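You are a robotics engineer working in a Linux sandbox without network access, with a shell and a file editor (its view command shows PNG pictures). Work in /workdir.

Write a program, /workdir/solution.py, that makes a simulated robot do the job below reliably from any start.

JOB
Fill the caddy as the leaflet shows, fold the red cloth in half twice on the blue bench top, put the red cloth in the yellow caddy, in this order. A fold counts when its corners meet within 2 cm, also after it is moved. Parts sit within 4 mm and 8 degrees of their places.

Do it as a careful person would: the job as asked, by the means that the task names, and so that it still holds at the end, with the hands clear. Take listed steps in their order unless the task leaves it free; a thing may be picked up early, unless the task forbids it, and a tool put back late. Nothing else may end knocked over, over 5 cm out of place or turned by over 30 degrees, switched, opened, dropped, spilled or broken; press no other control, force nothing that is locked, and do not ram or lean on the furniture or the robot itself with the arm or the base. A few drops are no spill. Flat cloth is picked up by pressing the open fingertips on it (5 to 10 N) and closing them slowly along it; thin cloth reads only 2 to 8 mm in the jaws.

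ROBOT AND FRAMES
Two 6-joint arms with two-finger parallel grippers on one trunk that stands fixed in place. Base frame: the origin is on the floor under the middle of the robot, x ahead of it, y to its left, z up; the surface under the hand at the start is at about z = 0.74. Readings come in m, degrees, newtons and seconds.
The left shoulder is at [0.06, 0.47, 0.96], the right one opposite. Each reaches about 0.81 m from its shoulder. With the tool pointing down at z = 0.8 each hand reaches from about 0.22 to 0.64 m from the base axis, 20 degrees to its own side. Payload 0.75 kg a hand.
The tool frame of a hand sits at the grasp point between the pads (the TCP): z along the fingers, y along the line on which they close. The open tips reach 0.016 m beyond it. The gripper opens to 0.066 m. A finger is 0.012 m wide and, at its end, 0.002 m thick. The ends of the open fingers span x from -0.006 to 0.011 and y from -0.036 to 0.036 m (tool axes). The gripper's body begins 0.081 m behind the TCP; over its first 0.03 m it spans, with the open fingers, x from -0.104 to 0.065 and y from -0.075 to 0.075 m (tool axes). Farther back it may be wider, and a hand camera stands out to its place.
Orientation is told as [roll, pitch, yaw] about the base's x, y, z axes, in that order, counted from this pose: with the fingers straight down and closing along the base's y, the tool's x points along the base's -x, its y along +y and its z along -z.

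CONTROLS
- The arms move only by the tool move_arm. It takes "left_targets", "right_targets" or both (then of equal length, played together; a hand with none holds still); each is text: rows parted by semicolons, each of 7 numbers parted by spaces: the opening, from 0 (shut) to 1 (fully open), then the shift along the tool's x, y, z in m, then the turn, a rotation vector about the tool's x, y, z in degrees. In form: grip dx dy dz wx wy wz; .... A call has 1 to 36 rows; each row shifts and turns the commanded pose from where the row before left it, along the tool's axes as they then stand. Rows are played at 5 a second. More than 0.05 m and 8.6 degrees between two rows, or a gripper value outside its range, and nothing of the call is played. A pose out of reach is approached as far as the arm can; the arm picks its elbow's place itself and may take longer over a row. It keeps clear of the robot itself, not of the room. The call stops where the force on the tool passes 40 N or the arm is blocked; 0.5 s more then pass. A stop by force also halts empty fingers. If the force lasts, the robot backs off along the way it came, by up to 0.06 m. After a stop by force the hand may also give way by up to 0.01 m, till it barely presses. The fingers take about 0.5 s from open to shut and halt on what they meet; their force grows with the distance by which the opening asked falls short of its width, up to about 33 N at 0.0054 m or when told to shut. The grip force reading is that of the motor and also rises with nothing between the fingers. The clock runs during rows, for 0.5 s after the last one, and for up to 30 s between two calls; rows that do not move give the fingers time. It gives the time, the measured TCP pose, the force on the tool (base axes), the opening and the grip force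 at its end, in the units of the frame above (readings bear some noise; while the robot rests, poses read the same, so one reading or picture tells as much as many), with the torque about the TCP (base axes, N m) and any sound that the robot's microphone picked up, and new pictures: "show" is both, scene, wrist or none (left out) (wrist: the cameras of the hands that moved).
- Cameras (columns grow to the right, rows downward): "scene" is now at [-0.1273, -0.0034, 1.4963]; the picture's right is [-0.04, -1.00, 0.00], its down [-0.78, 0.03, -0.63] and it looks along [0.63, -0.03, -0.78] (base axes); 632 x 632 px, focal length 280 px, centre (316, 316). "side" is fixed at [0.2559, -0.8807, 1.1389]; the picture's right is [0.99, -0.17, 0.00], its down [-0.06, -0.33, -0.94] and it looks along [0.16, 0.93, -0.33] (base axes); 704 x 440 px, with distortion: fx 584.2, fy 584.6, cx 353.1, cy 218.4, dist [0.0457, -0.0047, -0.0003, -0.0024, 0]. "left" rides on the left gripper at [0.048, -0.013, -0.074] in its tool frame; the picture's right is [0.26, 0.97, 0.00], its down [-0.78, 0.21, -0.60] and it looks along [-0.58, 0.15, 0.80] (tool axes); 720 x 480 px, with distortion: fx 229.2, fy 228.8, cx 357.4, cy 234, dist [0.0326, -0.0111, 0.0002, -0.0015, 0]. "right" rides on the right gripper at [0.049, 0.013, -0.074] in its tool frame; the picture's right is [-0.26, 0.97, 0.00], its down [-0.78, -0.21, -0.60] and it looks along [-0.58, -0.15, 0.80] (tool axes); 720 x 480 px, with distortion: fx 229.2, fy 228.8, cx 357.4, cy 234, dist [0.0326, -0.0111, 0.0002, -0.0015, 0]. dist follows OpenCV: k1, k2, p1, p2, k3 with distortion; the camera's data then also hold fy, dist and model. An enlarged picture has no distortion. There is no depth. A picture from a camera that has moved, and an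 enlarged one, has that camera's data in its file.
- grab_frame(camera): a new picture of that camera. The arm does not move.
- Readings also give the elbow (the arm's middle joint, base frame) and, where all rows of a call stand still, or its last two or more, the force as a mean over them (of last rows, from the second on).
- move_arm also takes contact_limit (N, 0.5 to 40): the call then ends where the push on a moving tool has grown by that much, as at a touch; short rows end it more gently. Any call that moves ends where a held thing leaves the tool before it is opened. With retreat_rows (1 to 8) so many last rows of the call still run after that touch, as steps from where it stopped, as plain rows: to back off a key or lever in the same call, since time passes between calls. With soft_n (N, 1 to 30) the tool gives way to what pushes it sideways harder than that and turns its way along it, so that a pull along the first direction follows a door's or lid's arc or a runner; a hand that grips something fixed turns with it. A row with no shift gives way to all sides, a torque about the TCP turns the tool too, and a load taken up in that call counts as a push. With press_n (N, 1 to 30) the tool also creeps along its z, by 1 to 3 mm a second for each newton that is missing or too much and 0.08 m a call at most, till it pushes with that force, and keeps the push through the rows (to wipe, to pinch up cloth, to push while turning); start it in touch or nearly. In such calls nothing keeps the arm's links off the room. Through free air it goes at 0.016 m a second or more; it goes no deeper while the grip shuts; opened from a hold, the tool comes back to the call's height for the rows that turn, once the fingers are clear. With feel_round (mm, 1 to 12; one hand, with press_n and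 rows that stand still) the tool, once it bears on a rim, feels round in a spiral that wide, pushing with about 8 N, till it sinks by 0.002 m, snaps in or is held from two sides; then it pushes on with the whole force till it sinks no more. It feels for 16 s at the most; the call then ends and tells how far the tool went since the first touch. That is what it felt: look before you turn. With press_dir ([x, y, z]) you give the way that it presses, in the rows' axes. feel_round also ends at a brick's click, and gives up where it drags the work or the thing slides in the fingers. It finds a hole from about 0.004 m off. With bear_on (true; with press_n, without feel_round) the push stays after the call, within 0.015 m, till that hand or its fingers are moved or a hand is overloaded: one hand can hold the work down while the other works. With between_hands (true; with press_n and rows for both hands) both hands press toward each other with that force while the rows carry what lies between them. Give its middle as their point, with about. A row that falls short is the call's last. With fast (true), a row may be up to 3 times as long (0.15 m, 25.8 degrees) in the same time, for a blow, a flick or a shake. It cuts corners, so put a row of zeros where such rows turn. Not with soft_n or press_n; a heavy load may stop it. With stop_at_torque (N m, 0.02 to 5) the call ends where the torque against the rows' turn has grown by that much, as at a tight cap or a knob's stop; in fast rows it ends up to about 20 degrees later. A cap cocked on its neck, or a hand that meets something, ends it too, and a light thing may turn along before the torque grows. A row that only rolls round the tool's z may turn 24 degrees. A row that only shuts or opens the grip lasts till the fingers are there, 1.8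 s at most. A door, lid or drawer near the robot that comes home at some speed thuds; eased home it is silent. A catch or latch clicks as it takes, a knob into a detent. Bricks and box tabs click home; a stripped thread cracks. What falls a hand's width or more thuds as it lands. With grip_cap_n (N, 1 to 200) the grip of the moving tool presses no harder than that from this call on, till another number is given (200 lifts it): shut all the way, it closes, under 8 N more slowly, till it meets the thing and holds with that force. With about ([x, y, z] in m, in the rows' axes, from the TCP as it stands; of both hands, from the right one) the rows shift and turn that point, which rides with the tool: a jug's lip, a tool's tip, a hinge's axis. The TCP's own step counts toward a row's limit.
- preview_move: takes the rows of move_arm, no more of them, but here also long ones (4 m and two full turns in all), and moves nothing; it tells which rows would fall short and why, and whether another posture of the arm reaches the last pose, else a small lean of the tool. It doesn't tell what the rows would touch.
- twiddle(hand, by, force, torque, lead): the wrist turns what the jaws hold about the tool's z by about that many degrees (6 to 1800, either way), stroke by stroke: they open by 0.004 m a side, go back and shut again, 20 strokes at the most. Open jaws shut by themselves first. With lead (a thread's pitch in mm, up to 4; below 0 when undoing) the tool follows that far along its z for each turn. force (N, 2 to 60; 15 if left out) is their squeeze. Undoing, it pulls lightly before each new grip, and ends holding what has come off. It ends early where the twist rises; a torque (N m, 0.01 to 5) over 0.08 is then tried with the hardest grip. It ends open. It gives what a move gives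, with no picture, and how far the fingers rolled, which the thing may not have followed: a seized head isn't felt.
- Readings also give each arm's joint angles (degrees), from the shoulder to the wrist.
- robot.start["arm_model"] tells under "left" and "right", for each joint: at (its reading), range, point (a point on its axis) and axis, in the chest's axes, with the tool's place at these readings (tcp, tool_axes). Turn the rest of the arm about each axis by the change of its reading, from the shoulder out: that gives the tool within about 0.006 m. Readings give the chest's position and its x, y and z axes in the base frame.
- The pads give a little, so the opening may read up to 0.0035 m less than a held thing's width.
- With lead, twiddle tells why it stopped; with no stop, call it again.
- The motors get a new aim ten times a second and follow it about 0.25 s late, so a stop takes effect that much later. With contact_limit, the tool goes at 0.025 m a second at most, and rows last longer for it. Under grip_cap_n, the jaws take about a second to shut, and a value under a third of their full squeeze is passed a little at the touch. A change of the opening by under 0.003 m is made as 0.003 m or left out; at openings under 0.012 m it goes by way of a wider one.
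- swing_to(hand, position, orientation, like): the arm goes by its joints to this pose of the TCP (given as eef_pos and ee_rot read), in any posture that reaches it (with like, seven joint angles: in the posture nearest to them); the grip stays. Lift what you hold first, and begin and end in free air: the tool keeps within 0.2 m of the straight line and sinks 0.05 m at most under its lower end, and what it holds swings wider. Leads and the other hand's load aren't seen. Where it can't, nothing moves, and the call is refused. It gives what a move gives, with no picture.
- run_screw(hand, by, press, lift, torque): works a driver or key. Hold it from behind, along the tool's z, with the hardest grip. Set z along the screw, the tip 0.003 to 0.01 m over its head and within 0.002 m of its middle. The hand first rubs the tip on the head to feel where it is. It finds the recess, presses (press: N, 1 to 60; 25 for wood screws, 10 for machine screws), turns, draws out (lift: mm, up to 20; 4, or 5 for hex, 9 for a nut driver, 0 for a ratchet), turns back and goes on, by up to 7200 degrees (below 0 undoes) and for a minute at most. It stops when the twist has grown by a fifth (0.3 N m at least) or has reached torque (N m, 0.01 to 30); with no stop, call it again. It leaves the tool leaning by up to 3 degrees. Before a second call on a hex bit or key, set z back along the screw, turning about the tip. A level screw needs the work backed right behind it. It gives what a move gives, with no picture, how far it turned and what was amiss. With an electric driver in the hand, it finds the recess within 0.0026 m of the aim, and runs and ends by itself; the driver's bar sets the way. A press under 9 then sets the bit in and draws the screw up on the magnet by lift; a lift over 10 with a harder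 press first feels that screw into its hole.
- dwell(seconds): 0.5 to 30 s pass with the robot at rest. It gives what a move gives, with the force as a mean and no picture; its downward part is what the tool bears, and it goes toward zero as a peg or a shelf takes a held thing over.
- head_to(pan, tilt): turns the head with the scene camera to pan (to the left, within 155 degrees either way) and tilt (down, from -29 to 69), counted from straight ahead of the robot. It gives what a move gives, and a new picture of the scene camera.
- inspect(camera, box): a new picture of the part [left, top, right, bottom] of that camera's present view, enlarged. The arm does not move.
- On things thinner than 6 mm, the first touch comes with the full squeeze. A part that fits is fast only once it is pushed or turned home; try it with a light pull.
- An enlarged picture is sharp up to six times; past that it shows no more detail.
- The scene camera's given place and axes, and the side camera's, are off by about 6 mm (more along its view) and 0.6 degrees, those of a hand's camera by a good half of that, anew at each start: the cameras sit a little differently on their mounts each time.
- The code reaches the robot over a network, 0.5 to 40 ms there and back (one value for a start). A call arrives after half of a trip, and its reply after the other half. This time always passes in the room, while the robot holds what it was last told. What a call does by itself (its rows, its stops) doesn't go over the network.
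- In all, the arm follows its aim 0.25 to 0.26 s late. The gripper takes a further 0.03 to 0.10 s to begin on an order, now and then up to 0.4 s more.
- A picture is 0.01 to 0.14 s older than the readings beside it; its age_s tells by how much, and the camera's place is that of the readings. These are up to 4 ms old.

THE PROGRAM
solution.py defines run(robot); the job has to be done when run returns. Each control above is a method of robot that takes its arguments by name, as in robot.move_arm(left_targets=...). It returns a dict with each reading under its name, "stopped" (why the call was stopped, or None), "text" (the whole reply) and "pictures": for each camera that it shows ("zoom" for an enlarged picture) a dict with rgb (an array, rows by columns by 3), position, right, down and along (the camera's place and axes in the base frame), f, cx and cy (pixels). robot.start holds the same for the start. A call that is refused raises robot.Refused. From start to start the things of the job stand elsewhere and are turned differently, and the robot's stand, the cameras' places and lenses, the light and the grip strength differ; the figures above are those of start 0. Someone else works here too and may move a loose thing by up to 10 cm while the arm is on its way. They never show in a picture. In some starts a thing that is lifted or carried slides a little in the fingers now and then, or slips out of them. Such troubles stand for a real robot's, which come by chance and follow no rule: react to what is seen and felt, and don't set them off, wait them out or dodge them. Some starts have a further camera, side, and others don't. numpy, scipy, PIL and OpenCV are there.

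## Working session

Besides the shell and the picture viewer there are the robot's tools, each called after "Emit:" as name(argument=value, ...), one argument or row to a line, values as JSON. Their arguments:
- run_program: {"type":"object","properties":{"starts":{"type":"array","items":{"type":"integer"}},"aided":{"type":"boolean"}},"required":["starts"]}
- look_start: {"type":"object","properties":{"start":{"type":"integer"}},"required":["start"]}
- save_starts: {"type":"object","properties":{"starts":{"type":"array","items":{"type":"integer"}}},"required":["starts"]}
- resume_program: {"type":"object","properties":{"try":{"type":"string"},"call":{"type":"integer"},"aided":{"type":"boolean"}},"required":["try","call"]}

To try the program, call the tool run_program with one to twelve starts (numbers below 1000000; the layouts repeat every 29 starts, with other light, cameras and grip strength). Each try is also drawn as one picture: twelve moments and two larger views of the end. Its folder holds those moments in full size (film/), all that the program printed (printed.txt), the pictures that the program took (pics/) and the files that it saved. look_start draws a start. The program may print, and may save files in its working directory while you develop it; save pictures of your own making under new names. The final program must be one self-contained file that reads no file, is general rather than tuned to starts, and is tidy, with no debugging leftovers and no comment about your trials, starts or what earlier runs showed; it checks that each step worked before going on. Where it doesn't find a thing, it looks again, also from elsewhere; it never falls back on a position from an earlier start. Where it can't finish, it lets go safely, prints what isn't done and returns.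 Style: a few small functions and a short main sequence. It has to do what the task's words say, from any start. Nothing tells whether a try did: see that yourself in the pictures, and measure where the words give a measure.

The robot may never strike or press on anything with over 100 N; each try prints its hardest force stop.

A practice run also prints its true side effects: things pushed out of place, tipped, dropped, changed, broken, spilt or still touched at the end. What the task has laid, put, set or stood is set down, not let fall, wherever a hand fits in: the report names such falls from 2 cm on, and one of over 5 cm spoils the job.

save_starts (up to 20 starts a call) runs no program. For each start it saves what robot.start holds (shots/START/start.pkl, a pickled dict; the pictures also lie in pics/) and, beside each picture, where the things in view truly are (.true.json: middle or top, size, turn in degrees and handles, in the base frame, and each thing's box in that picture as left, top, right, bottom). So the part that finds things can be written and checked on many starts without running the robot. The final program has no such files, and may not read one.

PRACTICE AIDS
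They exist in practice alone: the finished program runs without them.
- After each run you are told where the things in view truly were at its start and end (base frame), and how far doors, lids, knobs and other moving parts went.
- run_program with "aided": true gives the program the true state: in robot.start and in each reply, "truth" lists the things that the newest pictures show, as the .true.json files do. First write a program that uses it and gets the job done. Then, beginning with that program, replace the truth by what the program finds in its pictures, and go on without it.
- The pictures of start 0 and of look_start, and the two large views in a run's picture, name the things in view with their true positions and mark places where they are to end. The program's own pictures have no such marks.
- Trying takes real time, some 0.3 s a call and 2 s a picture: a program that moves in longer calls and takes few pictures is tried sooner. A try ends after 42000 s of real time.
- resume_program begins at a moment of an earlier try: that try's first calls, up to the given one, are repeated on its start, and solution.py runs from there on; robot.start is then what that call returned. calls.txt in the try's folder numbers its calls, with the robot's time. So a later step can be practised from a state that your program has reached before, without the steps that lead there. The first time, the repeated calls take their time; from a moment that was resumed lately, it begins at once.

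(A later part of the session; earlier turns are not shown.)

```bash
cd /workdir; cat m2.py m3.py lg.sh; for e in 12 13 14 15 16 17 19 20; do echo "--- e$e"; cat src/e$e.py; done; ls runs/026_start12 runs/026_start12/pics runs/029_start12/pics
```

```text
import sys,glob,cv2,numpy as np
# m2.py run size spec...  one column per start; spec like zoom:-1 left:-3
run,sz=sys.argv[1],int(sys.argv[2]); cols=[]
for d in sorted(glob.glob(f'runs/{run}*'),key=lambda d:int(d.split('start')[-1])):
    col=[]
    for sp in sys.argv[3:]:
        pat,i=sp.split(':'); fs=sorted(glob.glob(f'{d}/pics/*{pat}.png'))
        try: f=fs[int(i)]; im=cv2.imread(f)
        except IndexError: f='x/none.png'; im=np.zeros((10,10,3),np.uint8)
        im=cv2.resize(im,(sz,sz if pat=='zoom' else sz*2//3),interpolation=cv2.INTER_AREA); t=d.split('start')[-1]+':'+f.split('/')[-1][:3]
        cv2.putText(im,t,(3,14),0,0.45,(0,0,0),3); cv2.putText(im,t,(3,14),0,0.45,(0,255,255),1); col.append(im)
    cols.append(np.vstack(col))
n=max(1,2000//sz); n=-(-len(cols)//-(-len(cols)//n)); cols+=[cols[0]*0]*(-len(cols)%n)
cv2.imwrite('v/a.png',np.vstack([np.hstack(cols[i:i+n]) for i in range(0,len(cols),n)]))
import sys,glob,cv2,numpy as np
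# m3.py out cols width  run_start:cam:idx[:x0,y0,x1,y1] ...
cols,w=int(sys.argv[1]),int(sys.argv[2]); ims=[]
for sp in sys.argv[3:]:
    p=sp.split(':'); r,s=p[0].split('_'); fs=sorted(glob.glob(f'runs/{r}_start{s}/pics/*{p[1]}.png')); f=fs[int(p[2])]; im=cv2.imread(f)
    if len(p)>3: a,b,c,d=map(int,p[3].split(',')); im=im[b:d,a:c]
    im=cv2.resize(im,(w,w*2//3),interpolation=cv2.INTER_CUBIC); t=s+':'+f.split('/')[-1][:3]
    cv2.putText(im,t,(3,14),0,0.45,(0,0,0),3); cv2.putText(im,t,(3,14),0,0.45,(0,255,255),1); ims.append(im)
ims+=[ims[0]*0]*(-len(ims)%cols)
cv2.imwrite('v/a.png',np.vstack([np.hstack(ims[i:i+cols]) for i in range(0,len(ims),cols)]))
#!/bin/bash
# lg.sh run pattern
for d in /workdir/runs/$1*; do echo "== $(basename $d)"; grep -E "$2" $d/log.txt | sed 's/array//g' | cut -c1-${3:-170}; done
--- e12
@guarded
def run(robot):
    cell=Cell(robot); _note(robot.start); survey(cell); cell.G=to_scene(cell)
    view=overview(cell)
    for part in PARTS:
        pose,score=find_part(view,part)
        close=cell.scene(corners_round(part,pose,0.03))
        fit,share=fit_part(close,part,pose,(0.009,0.009,0.003,0.003,0.003))
        way=label_heading(close,part,fit[:3,3]) if part.label else 0
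        keep('label',close,cell.right,part,fit=fit,G=cell.G)
        print(part.name,round(score,2),round(share,2),way is not None,err(cell,part,frame(turn(UP*(way or 0)),fit[:3,3])))
    keep('over',view,cell.right,part,G=cell.G,T=dict(TRUTH))
--- e13
@guarded
def run(robot):
    cell,k=begin(robot); L,R=cell.arms
    mid,rho,folded,dy,tf,to,side={21:((.38,.08),0,L,0,15,33,-1),12:((.39,.05),-45,R,-40,22,20,-1),6:((.44,.04),-60,R,-20,25,15,-1),7:((.43,.09),-85,R,0,18,15,-1)}[k]
    o=fold1(cell,mid,rad(rho))
    o=fold2(cell,o,rad(rho),folded,dy,tf,to,side=side,shift=-.04)
    pickle.dump(dict(errors=[(a.errors,a.doubt,a.aim,a.leaning) for a in cell.arms],caddy=cell.caddy,G=cell.G,se=cell.scene_error),open('state.pkl','wb'))
--- e14
@guarded
def run(robot):
    cell,k=begin(robot); L,R=cell.arms
    o=fold1(cell,(.38,.07),0,way=-1); save(cell)
    for a,(op,roll,push) in zip((L,R),{21:((.6,5,0),(1,4,0)),12:((1,4,0),(.6,5,0)),6:((.6,10,0),(.6,40,.03)),19:((.6,35,.03),(.8,8,0))}[k]):
        M,X,Y=strip(o); out=Y if a is L else -Y
        P=scoop_pose(a,edge(o,M,out),out,op,rad(roll))
        if push:
            a.swing(shifted(P,UP*.1)); a.jaws(op); light=a.press(P,3); a.look()
            cell.play({a:[(shifted(a.aim,-out*push*s/6),op) for s in range(1,7)]}); a.look(); a.jaws(.4,.2,0,0,0); P=shifted(P,-out*push)
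        else: pinch(cell,{a:P},o,op,7)
        a.move(shifted(P,UP*.02),eased(a,shifted(P,UP*.1-out*.03)),step=.02); a.look(); cloth(cell,f'{op} {roll} lifted'); print(a.reading('finger_gap'))
        a.move(shifted(P,UP*.006+out*.02),step=.02); a.jaws(.3,.6,op); a.move(eased(a,shifted(P,UP*.1+out*.03))); a.park()
        o=see(cell,'after')
--- e15
@guarded
def run(robot):
    cell,k=begin(robot); L,R=cell.arms; X,Y=np.eye(3)[:2]
    if k in (21,12,19):
        o=fold1(cell,(.39,.14),0,way=-1,off=.002); save(cell)
        o=fold2A(cell,L,o,Y)
        if k==21: o=relay(cell,R,o,-X,.15,clear=.012); o=relay(cell,L,o,Y,.19,clear=.008)
        if k==12: o=relay(cell,L,o,Y,.19,clear=.008); o=relay(cell,R,o,-X,.15,clear=.012)
        if k==19: o=relay(cell,R,o,-X,.15,clear=.012,op=.85); o=relay(cell,L,o,Y,.19,clear=.008,op=.85)
    else:
        o=fold1(cell,(.39,.16),0,way=1,off=.002); save(cell)
        o=fold2A(cell,L,o,-Y,drag=.17)
        if k==6: o=relay(cell,R,o,-Y,.19,clear=.008); o=relay(cell,R,o,X,.15,clear=.006)
        if k==16: o=relay(cell,R,o,-Y,.19,clear=.008,op=.85); o=relay(cell,R,o,-X,.15)
        if k==22: o=relay(cell,R,o,-X,.15); o=relay(cell,R,o,-Y,.19,clear=.008)
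--- e16
@guarded
def run(robot):
    cell,k=begin(robot); L,R=cell.arms; X,Y=np.eye(3)[:2]
    o=fold1(cell,(.40,.14),0,way=-1,off=.001); save(cell)
    if k==21: flip(cell,L,o,Y,[(0,.02,0),(.02,.06,0),(.06,.1,0),(.1,.14,0),(.13,.17,0),(.16,.18,0)],[(.25,.9,8),(.5,.68,15),(.75,.38,15),(1,0,15)],n=12,roll=5.5)
    if k==12: flip(cell,L,o,Y,[(0,.02,0),(.0,.07,0),(.0,.12,0),(.0,.16,0),(.0,.2,0),(.02,.2,0)],[(.25,.85,8),(.5,.6,15),(.75,.32,15),(1,0,15)],n=12,roll=5.5,op=.5)
    if k==19: flip(cell,L,o,Y,[(0,.02,0),(.015,.07,20),(.05,.12,25),(.09,.155,15),(.13,.175,5),(.17,.18,-5)],[(.3,.93,25),(.6,.72,35),(.85,.4,35),(1,0,30)],n=7,roll=7,op=.5)
    if k in (6,16,22):
        M,X,Y=strip(o); E=edge(o,M,-X); P=at_tip(E+X*.012+UP*.002,heading(X),rad(15)); approach(L,P,o,.7); light=L.press(P,7); L.look(); shut(cell,L,light,.7)
        S=(P@TIP)[:3,3]
        if k==6:
            for h,t in ((.05,15),(.1,5),(.16,-10),(.28,-25)):
                L.move(eased(L,at_tip(S+UP*h+X*h*.3,heading(X),rad(t))),step=.02); cloth(cell,f'h{h}'); cell.call('grab_frame',camera='right') 
            T=S+X*.084; u=unit(-X*.15+Y*.19); 
            L.move(*[eased(L,at_tip(T+u*.22*(s-.3)+UP*h,heading(X),rad(t))) for s,h,t in ((0,.25,-25),(0,.21,-25),(.25,.18,-20),(.5,.13,-10),(.75,.07,0),(1,.012,5))],step=.02)
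            let_off(L,L.hand(),u); see(cell,'2done')
        else:
            h={16:.06,22:.09}[k]
            L.move(shifted(P,UP*h),step=.015); cloth(cell,'ruck'); L.move(shifted(P,UP*h*.45),step=.015); L.jaws(.2,.35); L.look()
            Q=at_tip(M+UP*.008,heading(X),0); L.move(shifted(P,UP*h*.3+X*.02),Q,step=.01); L.look(); cloth(cell,'slid'); L.jaws(.2,.1,0,0); say(L,'shut')
            L.move(shifted(Q,UP*.1),step=.02); cloth(cell,'half'); L.move(shifted(Q,UP*.22),step=.02); cloth(cell,'hang'); L.look()
            L.move(*[held_at(L,Q,M+Y*(.08-.2*s)+UP*h,Y,-rad(15)*s) for s,h in ((0,.21),(0,.17),(.2,.155),(.4,.125),(.6,.085),(.8,.045),(1,.012))],step=.02)
            let_off(L,L.hand(),-Y); o=see(cell,'2done'); print('SPREAD2',spread(np.array(TRUTH['red cloth']['own_corners'])))
--- e17
@guarded
def run(robot):
    cell,k=begin(robot); L,R=cell.arms; X,Y=np.eye(3)[:2]
    o=fold1(cell,(.40,.14),0,way=-1,off=.002); save(cell)
    flip(cell,L,o,Y,n=10,roll=5.5,**{21:dict(side=.018),12:dict(side=.035),19:dict(yaw=50),6:dict(side=.018,yaw=30),16:dict(side=.052),22:dict(bow=.04),23:dict(side=.018,bow=-.03),28:dict(yaw=90)}[k])
--- e19
def trial(arm,pair,kind,o,op=.6,roll=3,n=8,more=0,d=.025,clear=.007,over=0):
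    cell=arm.cell; c=own(cell); X=np.array([1.,0,0]); Y=unit(c[0]+c[3]-c[1]-c[2]); Y[2]=0; X=np.cross(Y,UP)
    out=Y if 0 in pair else -Y; p=c[list(pair)]; C=X*(p@X).max()+out*(p@out).max()+UP*BENCH
    half=op*.033; r=rad(roll)
    if kind=='E':
        C=p.mean(0); C[2]=BENCH; b=unit(X+out); g=C-b*d; yaw=heading(b); sign=0; drift=0*X; r=0
    else:
        g=C-X*.024+out*(clear-half)+UP*(half+.002)*np.sin(r); yaw=heading(X); sign=np.sign(np.cross(UP,out)@X); drift=-out*(half+over)
    tilt=next(t for t in rad(np.arange(0,45,2)) if arm.reaches(tip_pose(g,yaw,t,sign*r)))
    P=tip_pose(g+UP*.008*np.sin(tilt),yaw,tilt,sign*r)
    if o is not None:
        arm.swing(eased(arm,shifted(P,UP*.14))); arm.jaws(1); sight_cloth(arm,o)
    arm.grip=op; arm.move(eased(arm,shifted(P,UP*.04)))
    light=arm.press(P,n); e=(gap(P,arm.hand())*U).round(1); aim=arm.aim; t0=tip(arm)
    def at(A,s): return shifted(about_tip(A,np.cross(UP,out)*rad(more)*s),drift*s)
    try: squeeze(cell,{arm:[(at(aim,s),op*(1-s)) for s in np.r_[np.linspace(0,1,9)[1:],1,1]]})
    except Trouble: arm.stopped=False
    H=arm.hand(); mv=(tip(arm)-t0)*1e3; rr=np.degrees(np.arcsin(-H[:3,2]@out)); arm.look()
    with contextlib.suppress(Trouble): squeeze(cell,{arm:[(at(light,1),0)]})
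    Q=at(P,1)
    with contextlib.suppress(Trouble): arm.move(eased(arm,shifted(Q,UP*.04-out*.005)),step=.02)
    arm.look(); z=(own(cell)[list(pair),2]-BENCH)*1e3
    print('TRIAL','L' if 0 in pair else 'R',kind,dict(op=op,roll=roll,n=n,more=more,over=over) if kind!='E' else (d,n),'ledge',(np.array([X,out])@(p[0]-p[1])*1e3).round(),'err',e[[0,1,3,4]],'moved',mv.round(),'roll',rr.round(1),'gap',arm.reading('finger_gap'),'z',z.round(),'OK' if z.min()>12 else 'FAIL')
    with contextlib.suppress(Trouble): arm.move(shifted(P,UP*.008-drift*.3),step=.02)
    arm.stopped=False; arm.jaws(.2,.4,.7); arm.move(eased(arm,shifted(P,UP*.02+out*.01)),eased(arm,shifted(P,UP*.07)),step=.02); arm.look()
@guarded
def run(robot):
    cell,k=begin(robot); L,R=cell.arms; X,Y=np.eye(3)[:2]
    o=fold1(cell,(.40,.15),0,way=-1,off=.002); save(cell)
    V=[('E',dict(op=1,n=5)),('S',dict(op=.6,roll=1.5,more=3)),('S',dict(op=1,roll=1.5,n=10,more=3)),('S',dict(op=.6,roll=3,more=2)),('E',dict(op=.8,n=5,d=.018))]
    i=[6,12,21,16,19,22,23,28,14,15].index(k)
    for pair in ((0,3),(1,2)):
        for j in range(3):
            kind,a=V[(i+j*2+pair[0])%5]; trial(L,pair,kind,o if j==0 else None,**a)
        L.park(); o=see(cell)
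--- e20
@guarded
def run(robot):
    cell,k=begin(robot); L,R=cell.arms
    o=see(cell); c=corners_of(o); c[:,2]=BENCH+.001
    X=unit(c[3]+c[2]-c[0]-c[1]); Y=np.cross(UP,X); hx=heading(X); M=c.mean(0)
    rng=np.random.default_rng(k)
    for a,s in ((L,1),(R,-1)):
        first=True
        for op,n in [(.22,6),(.3,6),(.38,6),(.46,6),(.3,10),(.38,10),(.3,3),(.38,3),(.22,6),(.3,6),(.38,6),(.46,6)]:
            B=edge(o,M+X*rng.uniform(-.04,.04),Y*s)-Y*s*.022
            P=at_tip(B,hx-s*np.pi/2,fit_tilt(a,[B],hx-s*np.pi/2,10))
            if first: a.swing(eased(a,shifted(P,UP*.14))); sight_cloth(a,o); first=False
            a.jaws(op); light=a.press(P,n); pushed=a.aim
            squeeze(cell,{a:[(pushed,x) for x in np.r_[np.linspace(op,0,6)[1:],0,0]]}); g=a.reading('finger_gap'),a.reading('gripper_force')
            squeeze(cell,{a:[(light,0)]})
            try: a.move(eased(a,shifted(P,UP*.04)),step=.02)
            except Trouble as t: print(t); a.stopped=False
            a.look()
            print('TRIAL',a.side[0],op,n,g,a.reading('finger_gap'),a.reading('gripper_force'),'top',TRUTH['red cloth']['top_z'],'tilt',round(np.degrees(np.arccos(-P[2,2]))))
            try: a.move(shifted(P,UP*.006+Y*s*.002),step=.02)
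            except Trouble as t: print(t); a.stopped=False
            a.jaws(op+.1); a.move(eased(a,shifted(P,UP*.04)))
        a.park(); o=see(cell)
runs/026_start12:
calls.txt
film
film.png
log.txt
pics
printed.txt
solution.py
state.pkl

runs/026_start12/pics:
000_left.json
000_left.png
000_right.json
000_right.png
000_scene.json
000_scene.png
000_side.json
000_side.png
003_scene.json
003_scene.png
004_zoom.json
004_zoom.png
006_left.json
006_left.png
009_zoom.json
009_zoom.png
011_zoom.json
011_zoom.png
013_zoom.json
013_zoom.png
017_right.json
017_right.png
019_zoom.json
019_zoom.png
021_zoom.json
021_zoom.png
024_zoom.json
024_zoom.png
026_zoom.json
026_zoom.png
029_left.json
029_left.png
034_right.json
034_right.png
065_zoom.json
065_zoom.png
073_zoom.json
073_zoom.png
076_left.json
076_left.png
083_left.json
083_left.png
087_left.json
087_left.png
089_left.json
089_left.png
090_zoom.json
090_zoom.png
093_left.json
093_left.png
094_zoom.json
094_zoom.png
096_left.json
096_left.png
101_zoom.json
101_zoom.png

runs/029_start12/pics:
000_left.json
000_left.png
000_right.json
000_right.png
000_scene.json
000_scene.png
000_side.json
000_side.png
003_scene.json
003_scene.png
004_zoom.json
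004_zoom.png
006_left.json
006_left.png
009_zoom.json
009_zoom.png
011_zoom.json
011_zoom.png
013_zoom.json
013_zoom.png
017_right.json
017_right.png
019_zoom.json
019_zoom.png
021_zoom.json
021_zoom.png
024_zoom.json
024_zoom.png
026_zoom.json
026_zoom.png
029_left.json
029_left.png
034_right.json
034_right.png
065_zoom.json
065_zoom.png
073_zoom.json
073_zoom.png
076_left.json
076_left.png
082_left.json
082_left.png
088_left.json
088_left.png
092_zoom.json
092_zoom.png
093_left.json
093_left.png
102_right.json
102_right.png
108_right.json
108_right.png
112_zoom.json
112_zoom.png
113_left.json
113_left.png
114_right.json
114_right.png
116_zoom.json
116_zoom.png
117_left.json
117_left.png
118_right.json
118_right.png
125_left.json
125_left.png
126_zoom.json
126_zoom.png
131_zoom.json
131_zoom.png
```

```bash
cd /workdir; python3 m2.py 026 250 zoom:-4 zoom:-3 zoom:-2 zoom:-1; ./lg.sh 026 'SPREAD|2done|1done' 150
```

```text
== 026_start12
1done cloth [[447, 342, 1], [465, -38, 1], [464, -48, 2], [455, 328, 2]] 0.759 0.53
2done cloth [[366, 15, 20], [463, -28, 1], [463, -38, 2], [471, -35, 4]] 0.779 0.27
SPREAD2 117
== 026_start16
1done cloth [[454, 332, 1], [452, -51, 1], [453, -62, 2], [460, 320, 2]] 0.758 0.54
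2done cloth [[251, 55, 1], [448, -10, 1], [456, -17, 2], [269, 115, 1]] 0.787 0.29
SPREAD2 229
== 026_start19
1done cloth [[451, 327, 1], [447, -51, 1], [438, -63, 3], [461, 315, 2]] 0.769 0.51
2done cloth [[436, 111, 7], [448, -53, 1], [440, -65, 3], [379, -23, 3]] 0.792 0.26
SPREAD2 176
== 026_start21
1done cloth [[447, 338, 1], [451, -44, 1], [453, -54, 2], [455, 323, 2]] 0.759 0.53
2done cloth [[417, -59, 5], [452, -38, 1], [454, -49, 2], [346, -41, 4]] 0.806 0.25
SPREAD2 108
== 026_start22
1done cloth [[460, 327, 1], [455, -51, 1], [454, -64, 1], [465, 314, 3]] 0.759 0.53
2done cloth [[489, 41, 2], [455, -47, 1], [455, -59, 2], [428, -25, 6]] 0.79 0.31
SPREAD2 107
== 026_start23
1done cloth [[445, 343, 1], [456, -39, 1], [458, -49, 2], [454, 330, 2]] 0.759 0.53
2done cloth [[446, -48, 6], [459, -38, 1], [461, -49, 2], [452, -49, 4]] 0.776 0.26
SPREAD2 17
== 026_start28
1done cloth [[458, 343, 1], [441, -39, 1], [441, -49, 2], [462, 330, 3]] 0.759 0.53
2done cloth [[446, -51, 6], [449, -41, 1], [448, -51, 3], [459, -55, 4]] 0.778 0.28
SPREAD2 17
== 026_start6
1done cloth [[455, 340, 1], [446, -42, 1], [445, -51, 2], [463, 326, 2]] 0.759 0.52
2done cloth [[452, 317, 1], [448, -64, 1], [447, -73, 2], [460, 302, 3]] 0.759 0.52
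SPREAD2 390
```

View /workdir/v/a.png

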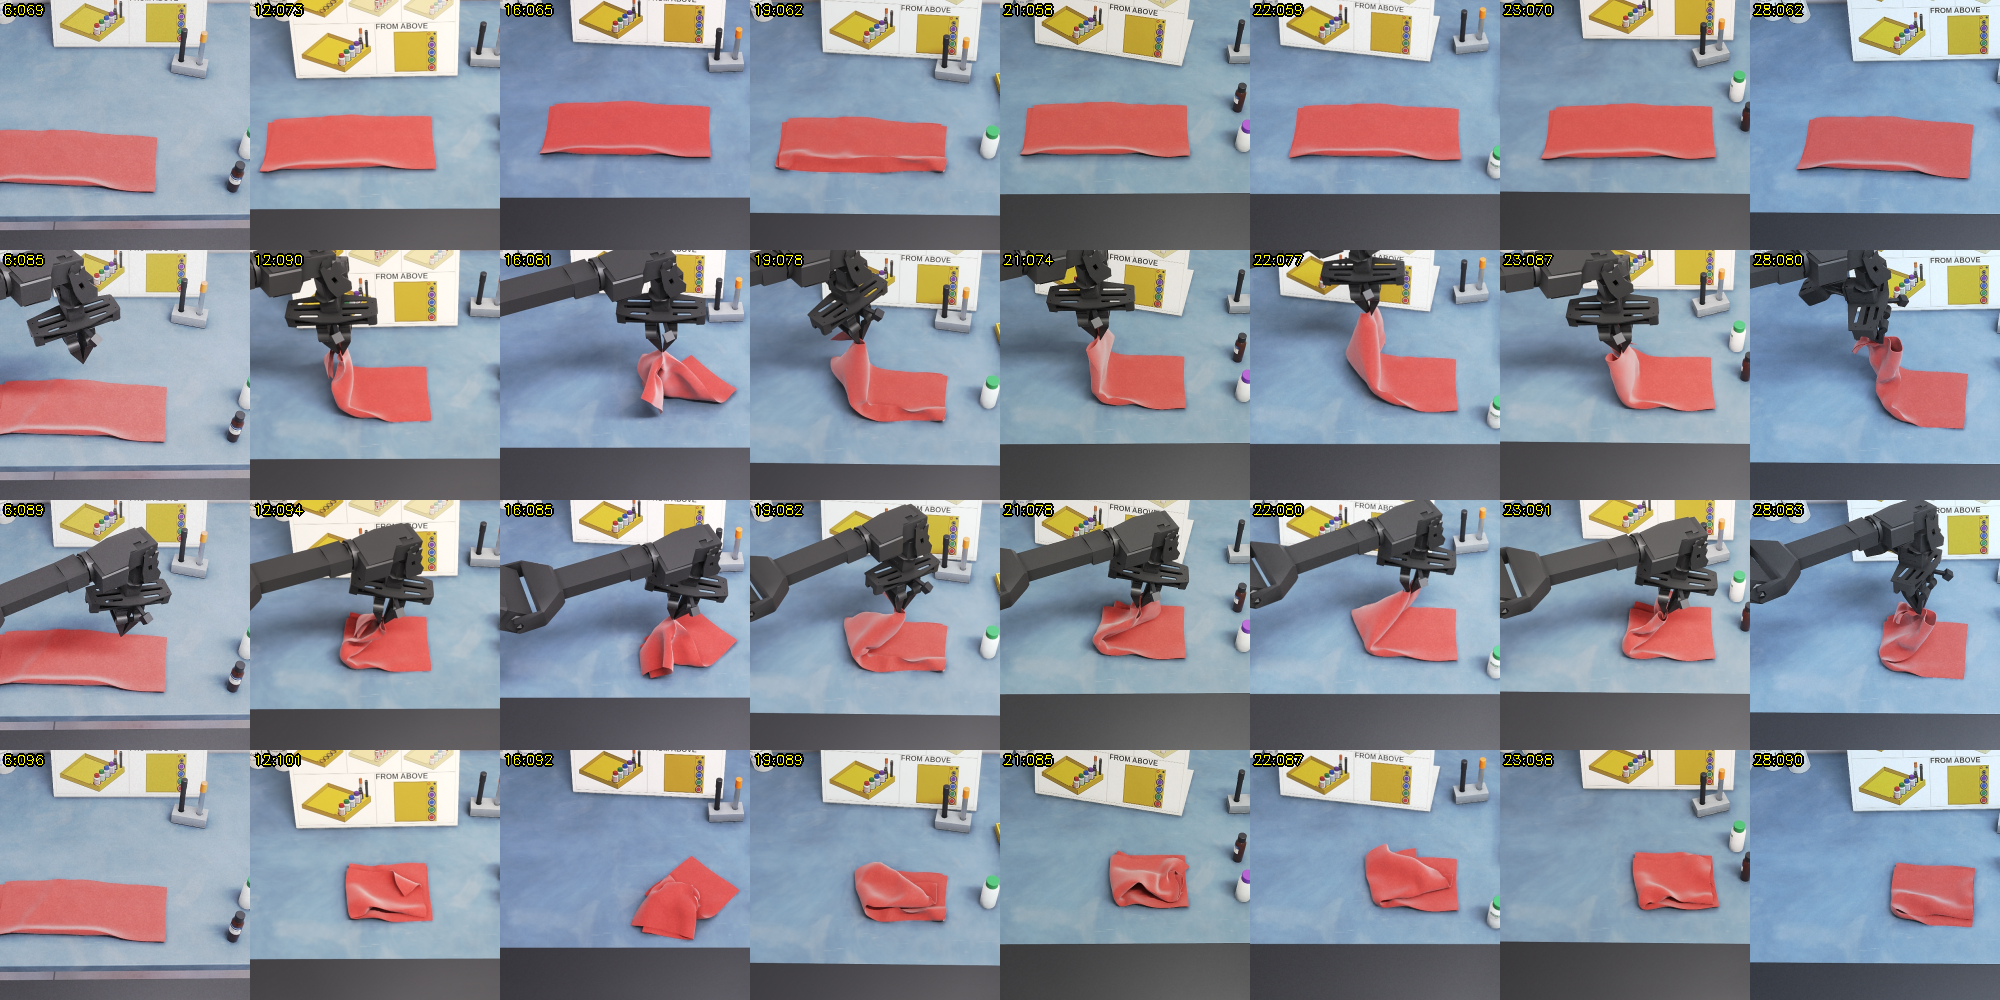

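```bash
cd /workdir; python3 m3.py 4 480 029_12:zoom:-6 029_12:zoom:-5 029_12:zoom:-4 029_12:zoom:-3 029_12:zoom:-2 029_12:zoom:-1 029_12:left:-6:120,100,600,420 029_12:left:-5:120,100,600,420 029_12:left:-4:120,100,600,420 029_12:left:-3:120,100,600,420 029_12:left:-2:120,100,600,420 029_12:left:-1:120,100,600,420; cut -c1-200 runs/029_start12/log.txt | tail -28
```

```text
 cloth [[267, 272, 1], [271, -110, 2], [570, -117, 1], [566, 266, 1]] 0.743 1.0
sight left 127 169 [-4.1  1.2  1.4  0.2  0.3 -0.1]
sight right 119 169 [-1.7  1.7 -3.2 -0.4  0.1  0. ]
press r t 44.8 [ 0.418 -0.099  0.757] [ 2.3  0.7  0.2  0.2 -0.5  0.2] F [4.5, 4.2, 11.6] gap 0.0462 0.0
press l t 54.4 [0.418 0.245 0.758] [ 0.   0.1  0.4 -0.2 -0.3  0.4] F [5.4, -5.6, 18.4] gap 0.0459 0.1
shut l t 62.3 [0.416 0.245 0.758] [-1.2  0.4  0.6 -0.2 -0.1  0.2] F [-0.8, -0.3, 18.8] gap 0.0078 4.4
shut r t 62.3 [ 0.418 -0.1    0.757] [ 2.3  0.3  0.1  0.  -0.7  0.3] F [-3.8, -0.8, 11.1] gap 0.007 2.8
1up cloth [[501, 350, 35], [493, -31, 45], [507, -40, 45], [508, 340, 33]] 0.929 0.1
[0.0022, 0.0026]
1done cloth [[454, 355, 1], [456, -26, 1], [458, -37, 2], [459, 346, 2]] 0.759 0.53
1 rel [[0, 0, 0], [2, -381, 0], [4, -392, 1], [5, -9, 1]] SPREAD 392 open 0.53
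sight left 56 137 [-0.3  1.3  0.2  0.1  0.   0.2]
press l t 89.3 [ 0.433 -0.01   0.758] [ 0.9 -0.9 -0.6 -0.4  1.  -0.2] F [12.9, -17.9, 19.6] gap 0.0659 0.0
drift left [[0.4, 0.7, 2.1, 19.8], [0.4, -0.0, 3.1, 20.3], [-1.2, 1.2, 3.7, 20.5]] [ 0.27   1.554 -0.   ] 0.0118
liftL cloth [[455, 351, 1], [456, -19, 1], [452, 34, 50], [461, 341, 2]] 0.811 0.5
gap 0.0115 corner-tip [[26.0, -57.0, -46.0], [22.0, -5.0, 3.0]]
press r t 107.0 [ 0.34  -0.026  0.758] [-0.  -3.1 -0.8 -0.2  0.  -0.1] F [0.1, -0.1, 14.8] gap 0.04 0.0
drift right [[-5.7, 0.5, 2.7, 18.9], [-0.5, 3.5, 4.3, 14.9], [-2.4, 3.4, 4.5, 17.1]] [ 1.082  2.299 -0.   ] 0.0033
g 0.05798958729391659 0.029437355668180305
top cloth [[449, 158, 1], [351, -123, 114], [459, -57, 189], [455, 147, 2]] 0.95 0.33
seen [-6.  5.  0.]
down l t 120.0 [0.433 0.105 0.789] [ 0.3  1.  -1.5 -0.2 -0.2  0.5] F [9.8, -7.2, -8.5] gap 0.0115 22.1
down r t 120.0 [0.335 0.115 0.784] [-0.4  0.6  5.6  0.3 -0.3 -0.2] F [-7.1, -12.5, 3.0] gap 0.0033 5.1
down cloth [[453, 161, 1], [344, 33, 33], [452, 89, 41], [458, 150, 2]] 0.798 0.25
laid l t 128.1 [0.432 0.107 0.763] [-0.6 -1.  -0.3  0.  -0.  -0.1] F [3.2, -1.5, 3.9] gap 0.0115 22.0
laid cloth [[453, 161, 1], [344, 39, 28], [451, 91, 14], [458, 150, 2]] 0.78 0.26
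2done cloth [[449, 162, 1], [342, 40, 27], [475, 142, 20], [454, 152, 2]] 0.78 0.27
2 rel [[0, 0, 0], [-107, -122, 26], [26, -20, 19], [5, -10, 1]] SPREAD 168 open 0.27
```

View /workdir/v/a.png

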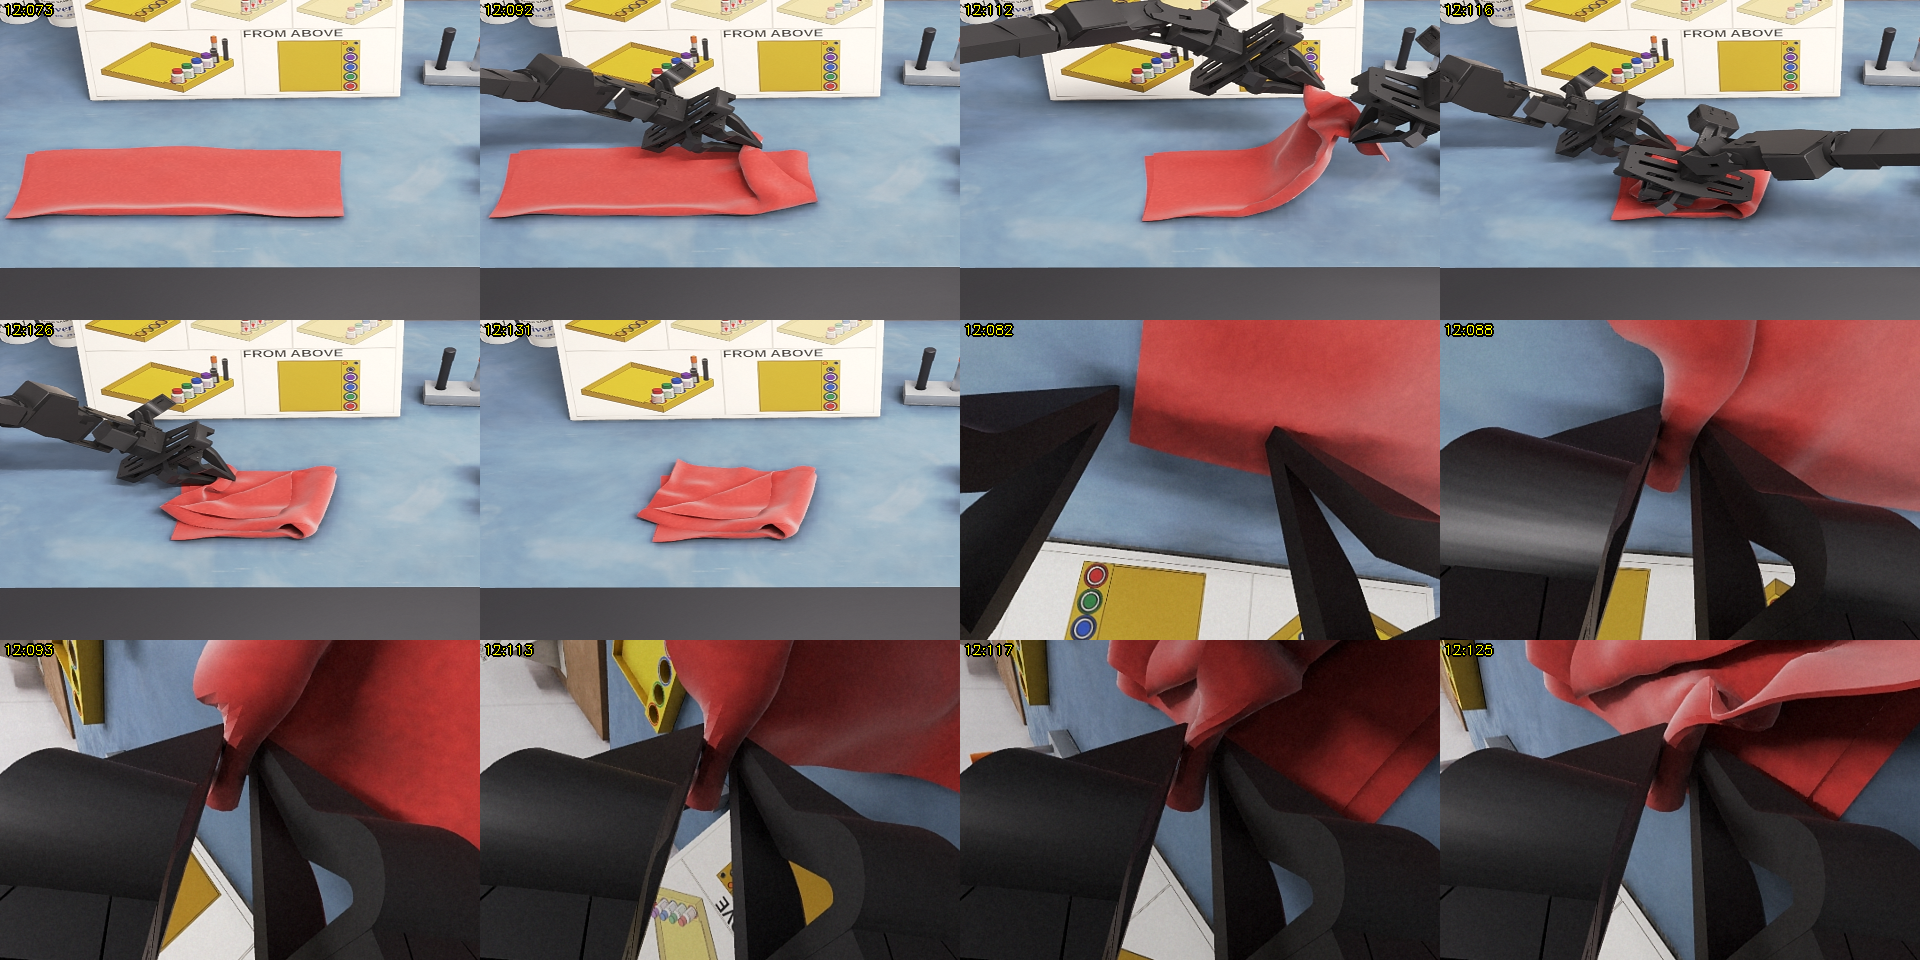

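```bash
cd /workdir; ./lg.sh 028 'TRIAL' 200 | grep -v == | sed 's/TRIAL//; s/err.*roll \([-0-9.]*\) gap/ gap/' | sort -k2,2 -k3,9 | cut -c1-150; python3 m3.py 5 400 034_22:zoom:-2 034_22:zoom:-1 034_23:zoom:-2 034_23:zoom:-1 034_22:left:-2 022_21:zoom:-2 022_21:zoom:-1 022_12:zoom:-2 022_12:zoom:-1 022_6:zoom:-2
```

```text
 R E (0.018, 5) ledge [ -6. -23.]  gap 0.0031 z [29. 54.] OK
 L E (0.018, 5) ledge [ 1. -2.]  gap 0.002 z [47. 57.] OK
 L E (0.018, 5) ledge [-10.  15.]  gap 0.0029 z [52. 56.] OK
 R E (0.018, 5) ledge [-14.  -7.]  gap 0.0021 z [38. 45.] OK
 R E (0.018, 5) ledge [-15.   5.]  gap 0.002 z [ 1. 53.] FAIL
 R E (0.018, 5) ledge [-16.  -1.]  gap 0.002 z [ 1. 42.] FAIL
 R E (0.018, 5) ledge [-2. -2.]  gap 0.0022 z [ 1. 40.] FAIL
 R E (0.018, 5) ledge [-2. 11.]  gap 0.0022 z [51. 57.] OK
 L E (0.018, 5) ledge [-4.  2.]  gap 0.0039 z [57. 57.] OK
 L E (0.018, 5) ledge [-7.  3.]  gap 0.0026 z [36. 54.] OK
 L E (0.018, 5) ledge [-7. 13.]  gap 0.0029 z [52. 56.] OK
 L E (0.018, 5) ledge [-9. 13.]  gap 0.0029 z [47. 47.] OK
 R E (0.025, 5) ledge [ -2. -10.]  gap 0.0034 z [34. 35.] OK
 L E (0.025, 5) ledge [ 12. -34.]  gap 0.0044 z [29. 20.] OK
 L E (0.025, 5) ledge [-13.  15.]  gap 0.0038 z [39. 61.] OK
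 R E (0.025, 5) ledge [-4. -7.]  gap 0.0036 z [47. 58.] OK
 R E (0.025, 5) ledge [-6.  5.]  gap 0.0035 z [49. 54.] OK
 L E (0.025, 5) ledge [-7.  2.]  gap 0.0026 z [46. 73.] OK
 L E (0.025, 5) ledge [-7. 10.]  gap 0.0036 z [53. 74.] OK
 L E (0.025, 5) ledge [-8.  7.]  gap 0.0033 z [47. 63.] OK
 R E (0.025, 5) ledge [-8. -6.]  gap 0.0027 z [ 5. 42.] FAIL
 L E (0.025, 5) ledge [-8. 13.]  gap 0.0029 z [39. 51.] OK
 R E (0.025, 5) ledge [-9. -2.]  gap 0.0029 z [38. 56.] OK
 R E (0.025, 5) ledge [0. 9.]  gap 0.0033 z [51. 49.] OK
 L S {'op': 0.6, 'roll': 1.5, 'n': 8, 'more': 3, 'over': 0} ledge [ 8. -1.]  gap 0.002 z [43. 62.] OK
 L S {'op': 0.6, 'roll': 1.5, 'n': 8, 'more': 3, 'over': 0} ledge [-1.  9.]  gap 0.0039 z [49. 54.] OK
 L S {'op': 0.6, 'roll': 1.5, 'n': 8, 'more': 3, 'over': 0} ledge [-3.  7.]  gap 0.0018 z [13. 60.] OK
 L S {'op': 0.6, 'roll': 1.5, 'n': 8, 'more': 3, 'over': 0} ledge [-8. 12.]  gap 0.0019 z [ 1. 27.] FAIL
 L S {'op': 0.6, 'roll': 1.5, 'n': 8, 'more': 3, 'over': 0} ledge [-8. 14.]  gap 0.0015 z [ 1. 52.] FAIL
 L S {'op': 0.6, 'roll': 1.5, 'n': 8, 'more': 3, 'over': 0} ledge [2. 3.]  gap 0.0026 z [52. 55.] OK
 R S {'op': 0.6, 'roll': 1.5, 'n': 8, 'more': 3, 'over': 0} ledge [ -3. -13.]  gap 0.0018 z [ 1. 57.] FAIL
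 R S {'op': 0.6, 'roll': 1.5, 'n': 8, 'more': 3, 'over': 0} ledge [ 3. -1.]  gap 0.003 z [39. 65.] OK
 R S {'op': 0.6, 'roll': 1.5, 'n': 8, 'more': 3, 'over': 0} ledge [-18.  -4.]  gap 0.002 z [ 1. 67.] FAIL
 R S {'op': 0.6, 'roll': 1.5, 'n': 8, 'more': 3, 'over': 0} ledge [-4. -4.]  gap 0.0022 z [ 1. 46.] FAIL
 R S {'op': 0.6, 'roll': 1.5, 'n': 8, 'more': 3, 'over': 0} ledge [-4. -9.]  gap 0.0024 z [ 1. 52.] FAIL
 R S {'op': 0.6, 'roll': 1.5, 'n': 8, 'more': 3, 'over': 0} ledge [-6.  0.]  gap 0.0029 z [28. 46.] OK
 L S {'op': 0.6, 'roll': 3, 'n': 8, 'more': 2, 'over': 0} ledge [ 2. -3.]  gap 0.0029 z [49. 64.] OK
 L S {'op': 0.6, 'roll': 3, 'n': 8, 'more': 2, 'over': 0} ledge [-16.   2.]  gap 0.0026 z [63. 76.] OK
 L S {'op': 0.6, 'roll': 3, 'n': 8, 'more': 2, 'over': 0} ledge [-21.  21.]  gap 0.0024 z [ 3. 39.] FAIL
 L S {'op': 0.6, 'roll': 3, 'n': 8, 'more': 2, 'over': 0} ledge [-3.  9.]  gap 0.0017 z [ 1. 47.] FAIL
 L S {'op': 0.6, 'roll': 3, 'n': 8, 'more': 2, 'over': 0} ledge [-6.  7.]  gap 0.0022 z [55. 58.] OK
 L S {'op': 0.6, 'roll': 3, 'n': 8, 'more': 2, 'over': 0} ledge [-8. 12.]  gap 0.0026 z [34. 45.] OK
 R S {'op': 0.6, 'roll': 3, 'n': 8, 'more': 2, 'over': 0} ledge [ -1. -17.]  gap 0.0018 z [ 1. 61.] FAIL
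 R S {'op': 0.6, 'roll': 3, 'n': 8, 'more': 2, 'over': 0} ledge [-10.  -4.]  gap 0.0026 z [34. 64.] OK
 R S {'op': 0.6, 'roll': 3, 'n': 8, 'more': 2, 'over': 0} ledge [-11.  -2.]  gap 0.0027 z [47. 44.] OK
 R S {'op': 0.6, 'roll': 3, 'n': 8, 'more': 2, 'over': 0} ledge [-12.  -2.]  gap 0.0022 z [35. 42.] OK
 R S {'op': 0.6, 'roll': 3, 'n': 8, 'more': 2, 'over': 0} ledge [-6.  1.]  gap 0.0027 z [43. 39.] OK
 R S {'op': 0.6, 'roll': 3, 'n': 8, 'more': 2, 'over': 0} ledge [-8. -9.]  gap 0.0025 z [48. 54.] OK
 L S {'op': 1, 'roll': 1.5, 'n': 10, 'more': 3, 'over': 0} ledge [ 5. -2.]  gap 0.003 z [39. 55.] OK
 L S {'op': 1, 'roll': 1.5, 'n': 10, 'more': 3, 'over': 0} ledge [-2.  0.]  gap 0.0073 z [37. 71.] OK
 L S {'op': 1, 'roll': 1.5, 'n': 10, 'more': 3, 'over': 0} ledge [-7. 14.]  gap 0.0032 z [37. 75.] OK
 L S {'op': 1, 'roll': 1.5, 'n': 10, 'more': 3, 'over': 0} ledge [-8. 13.]  gap 0.0029 z [36. 72.] OK
 L S {'op': 1, 'roll': 1.5, 'n': 10, 'more': 3, 'over': 0} ledge [1. 1.]  gap 0.0037 z [40. 54.] OK
 L S {'op': 1, 'roll': 1.5, 'n': 10, 'more': 3, 'over': 0} ledge [6. 2.]  gap 0.0041 z [40. 51.] OK
 R S {'op': 1, 'roll': 1.5, 'n': 10, 'more': 3, 'over': 0} ledge [-11.  -0.]  gap 0.0041 z [30. 48.] OK
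 R S {'op': 1, 'roll': 1.5, 'n': 10, 'more': 3, 'over': 0} ledge [-21.   6.]  gap 0.006 z [38. 55.] OK
 R S {'op': 1, 'roll': 1.5, 'n': 10, 'more': 3, 'over': 0} ledge [-24.  -4.]  gap 0.0029 z [43. 90.] OK
 R S {'op': 1, 'roll': 1.5, 'n': 10, 'more': 3, 'over': 0} ledge [-5. -5.]  gap 0.0032 z [39. 56.] OK
 R S {'op': 1, 'roll': 1.5, 'n': 10, 'more': 3, 'over': 0} ledge [-6. -4.]  gap 0.0034 z [41. 64.] OK
 R S {'op': 1, 'roll': 1.5, 'n': 10, 'more': 3, 'over': 0} ledge [16. -7.]  gap 0.0109 z [41. 77.] OK
```

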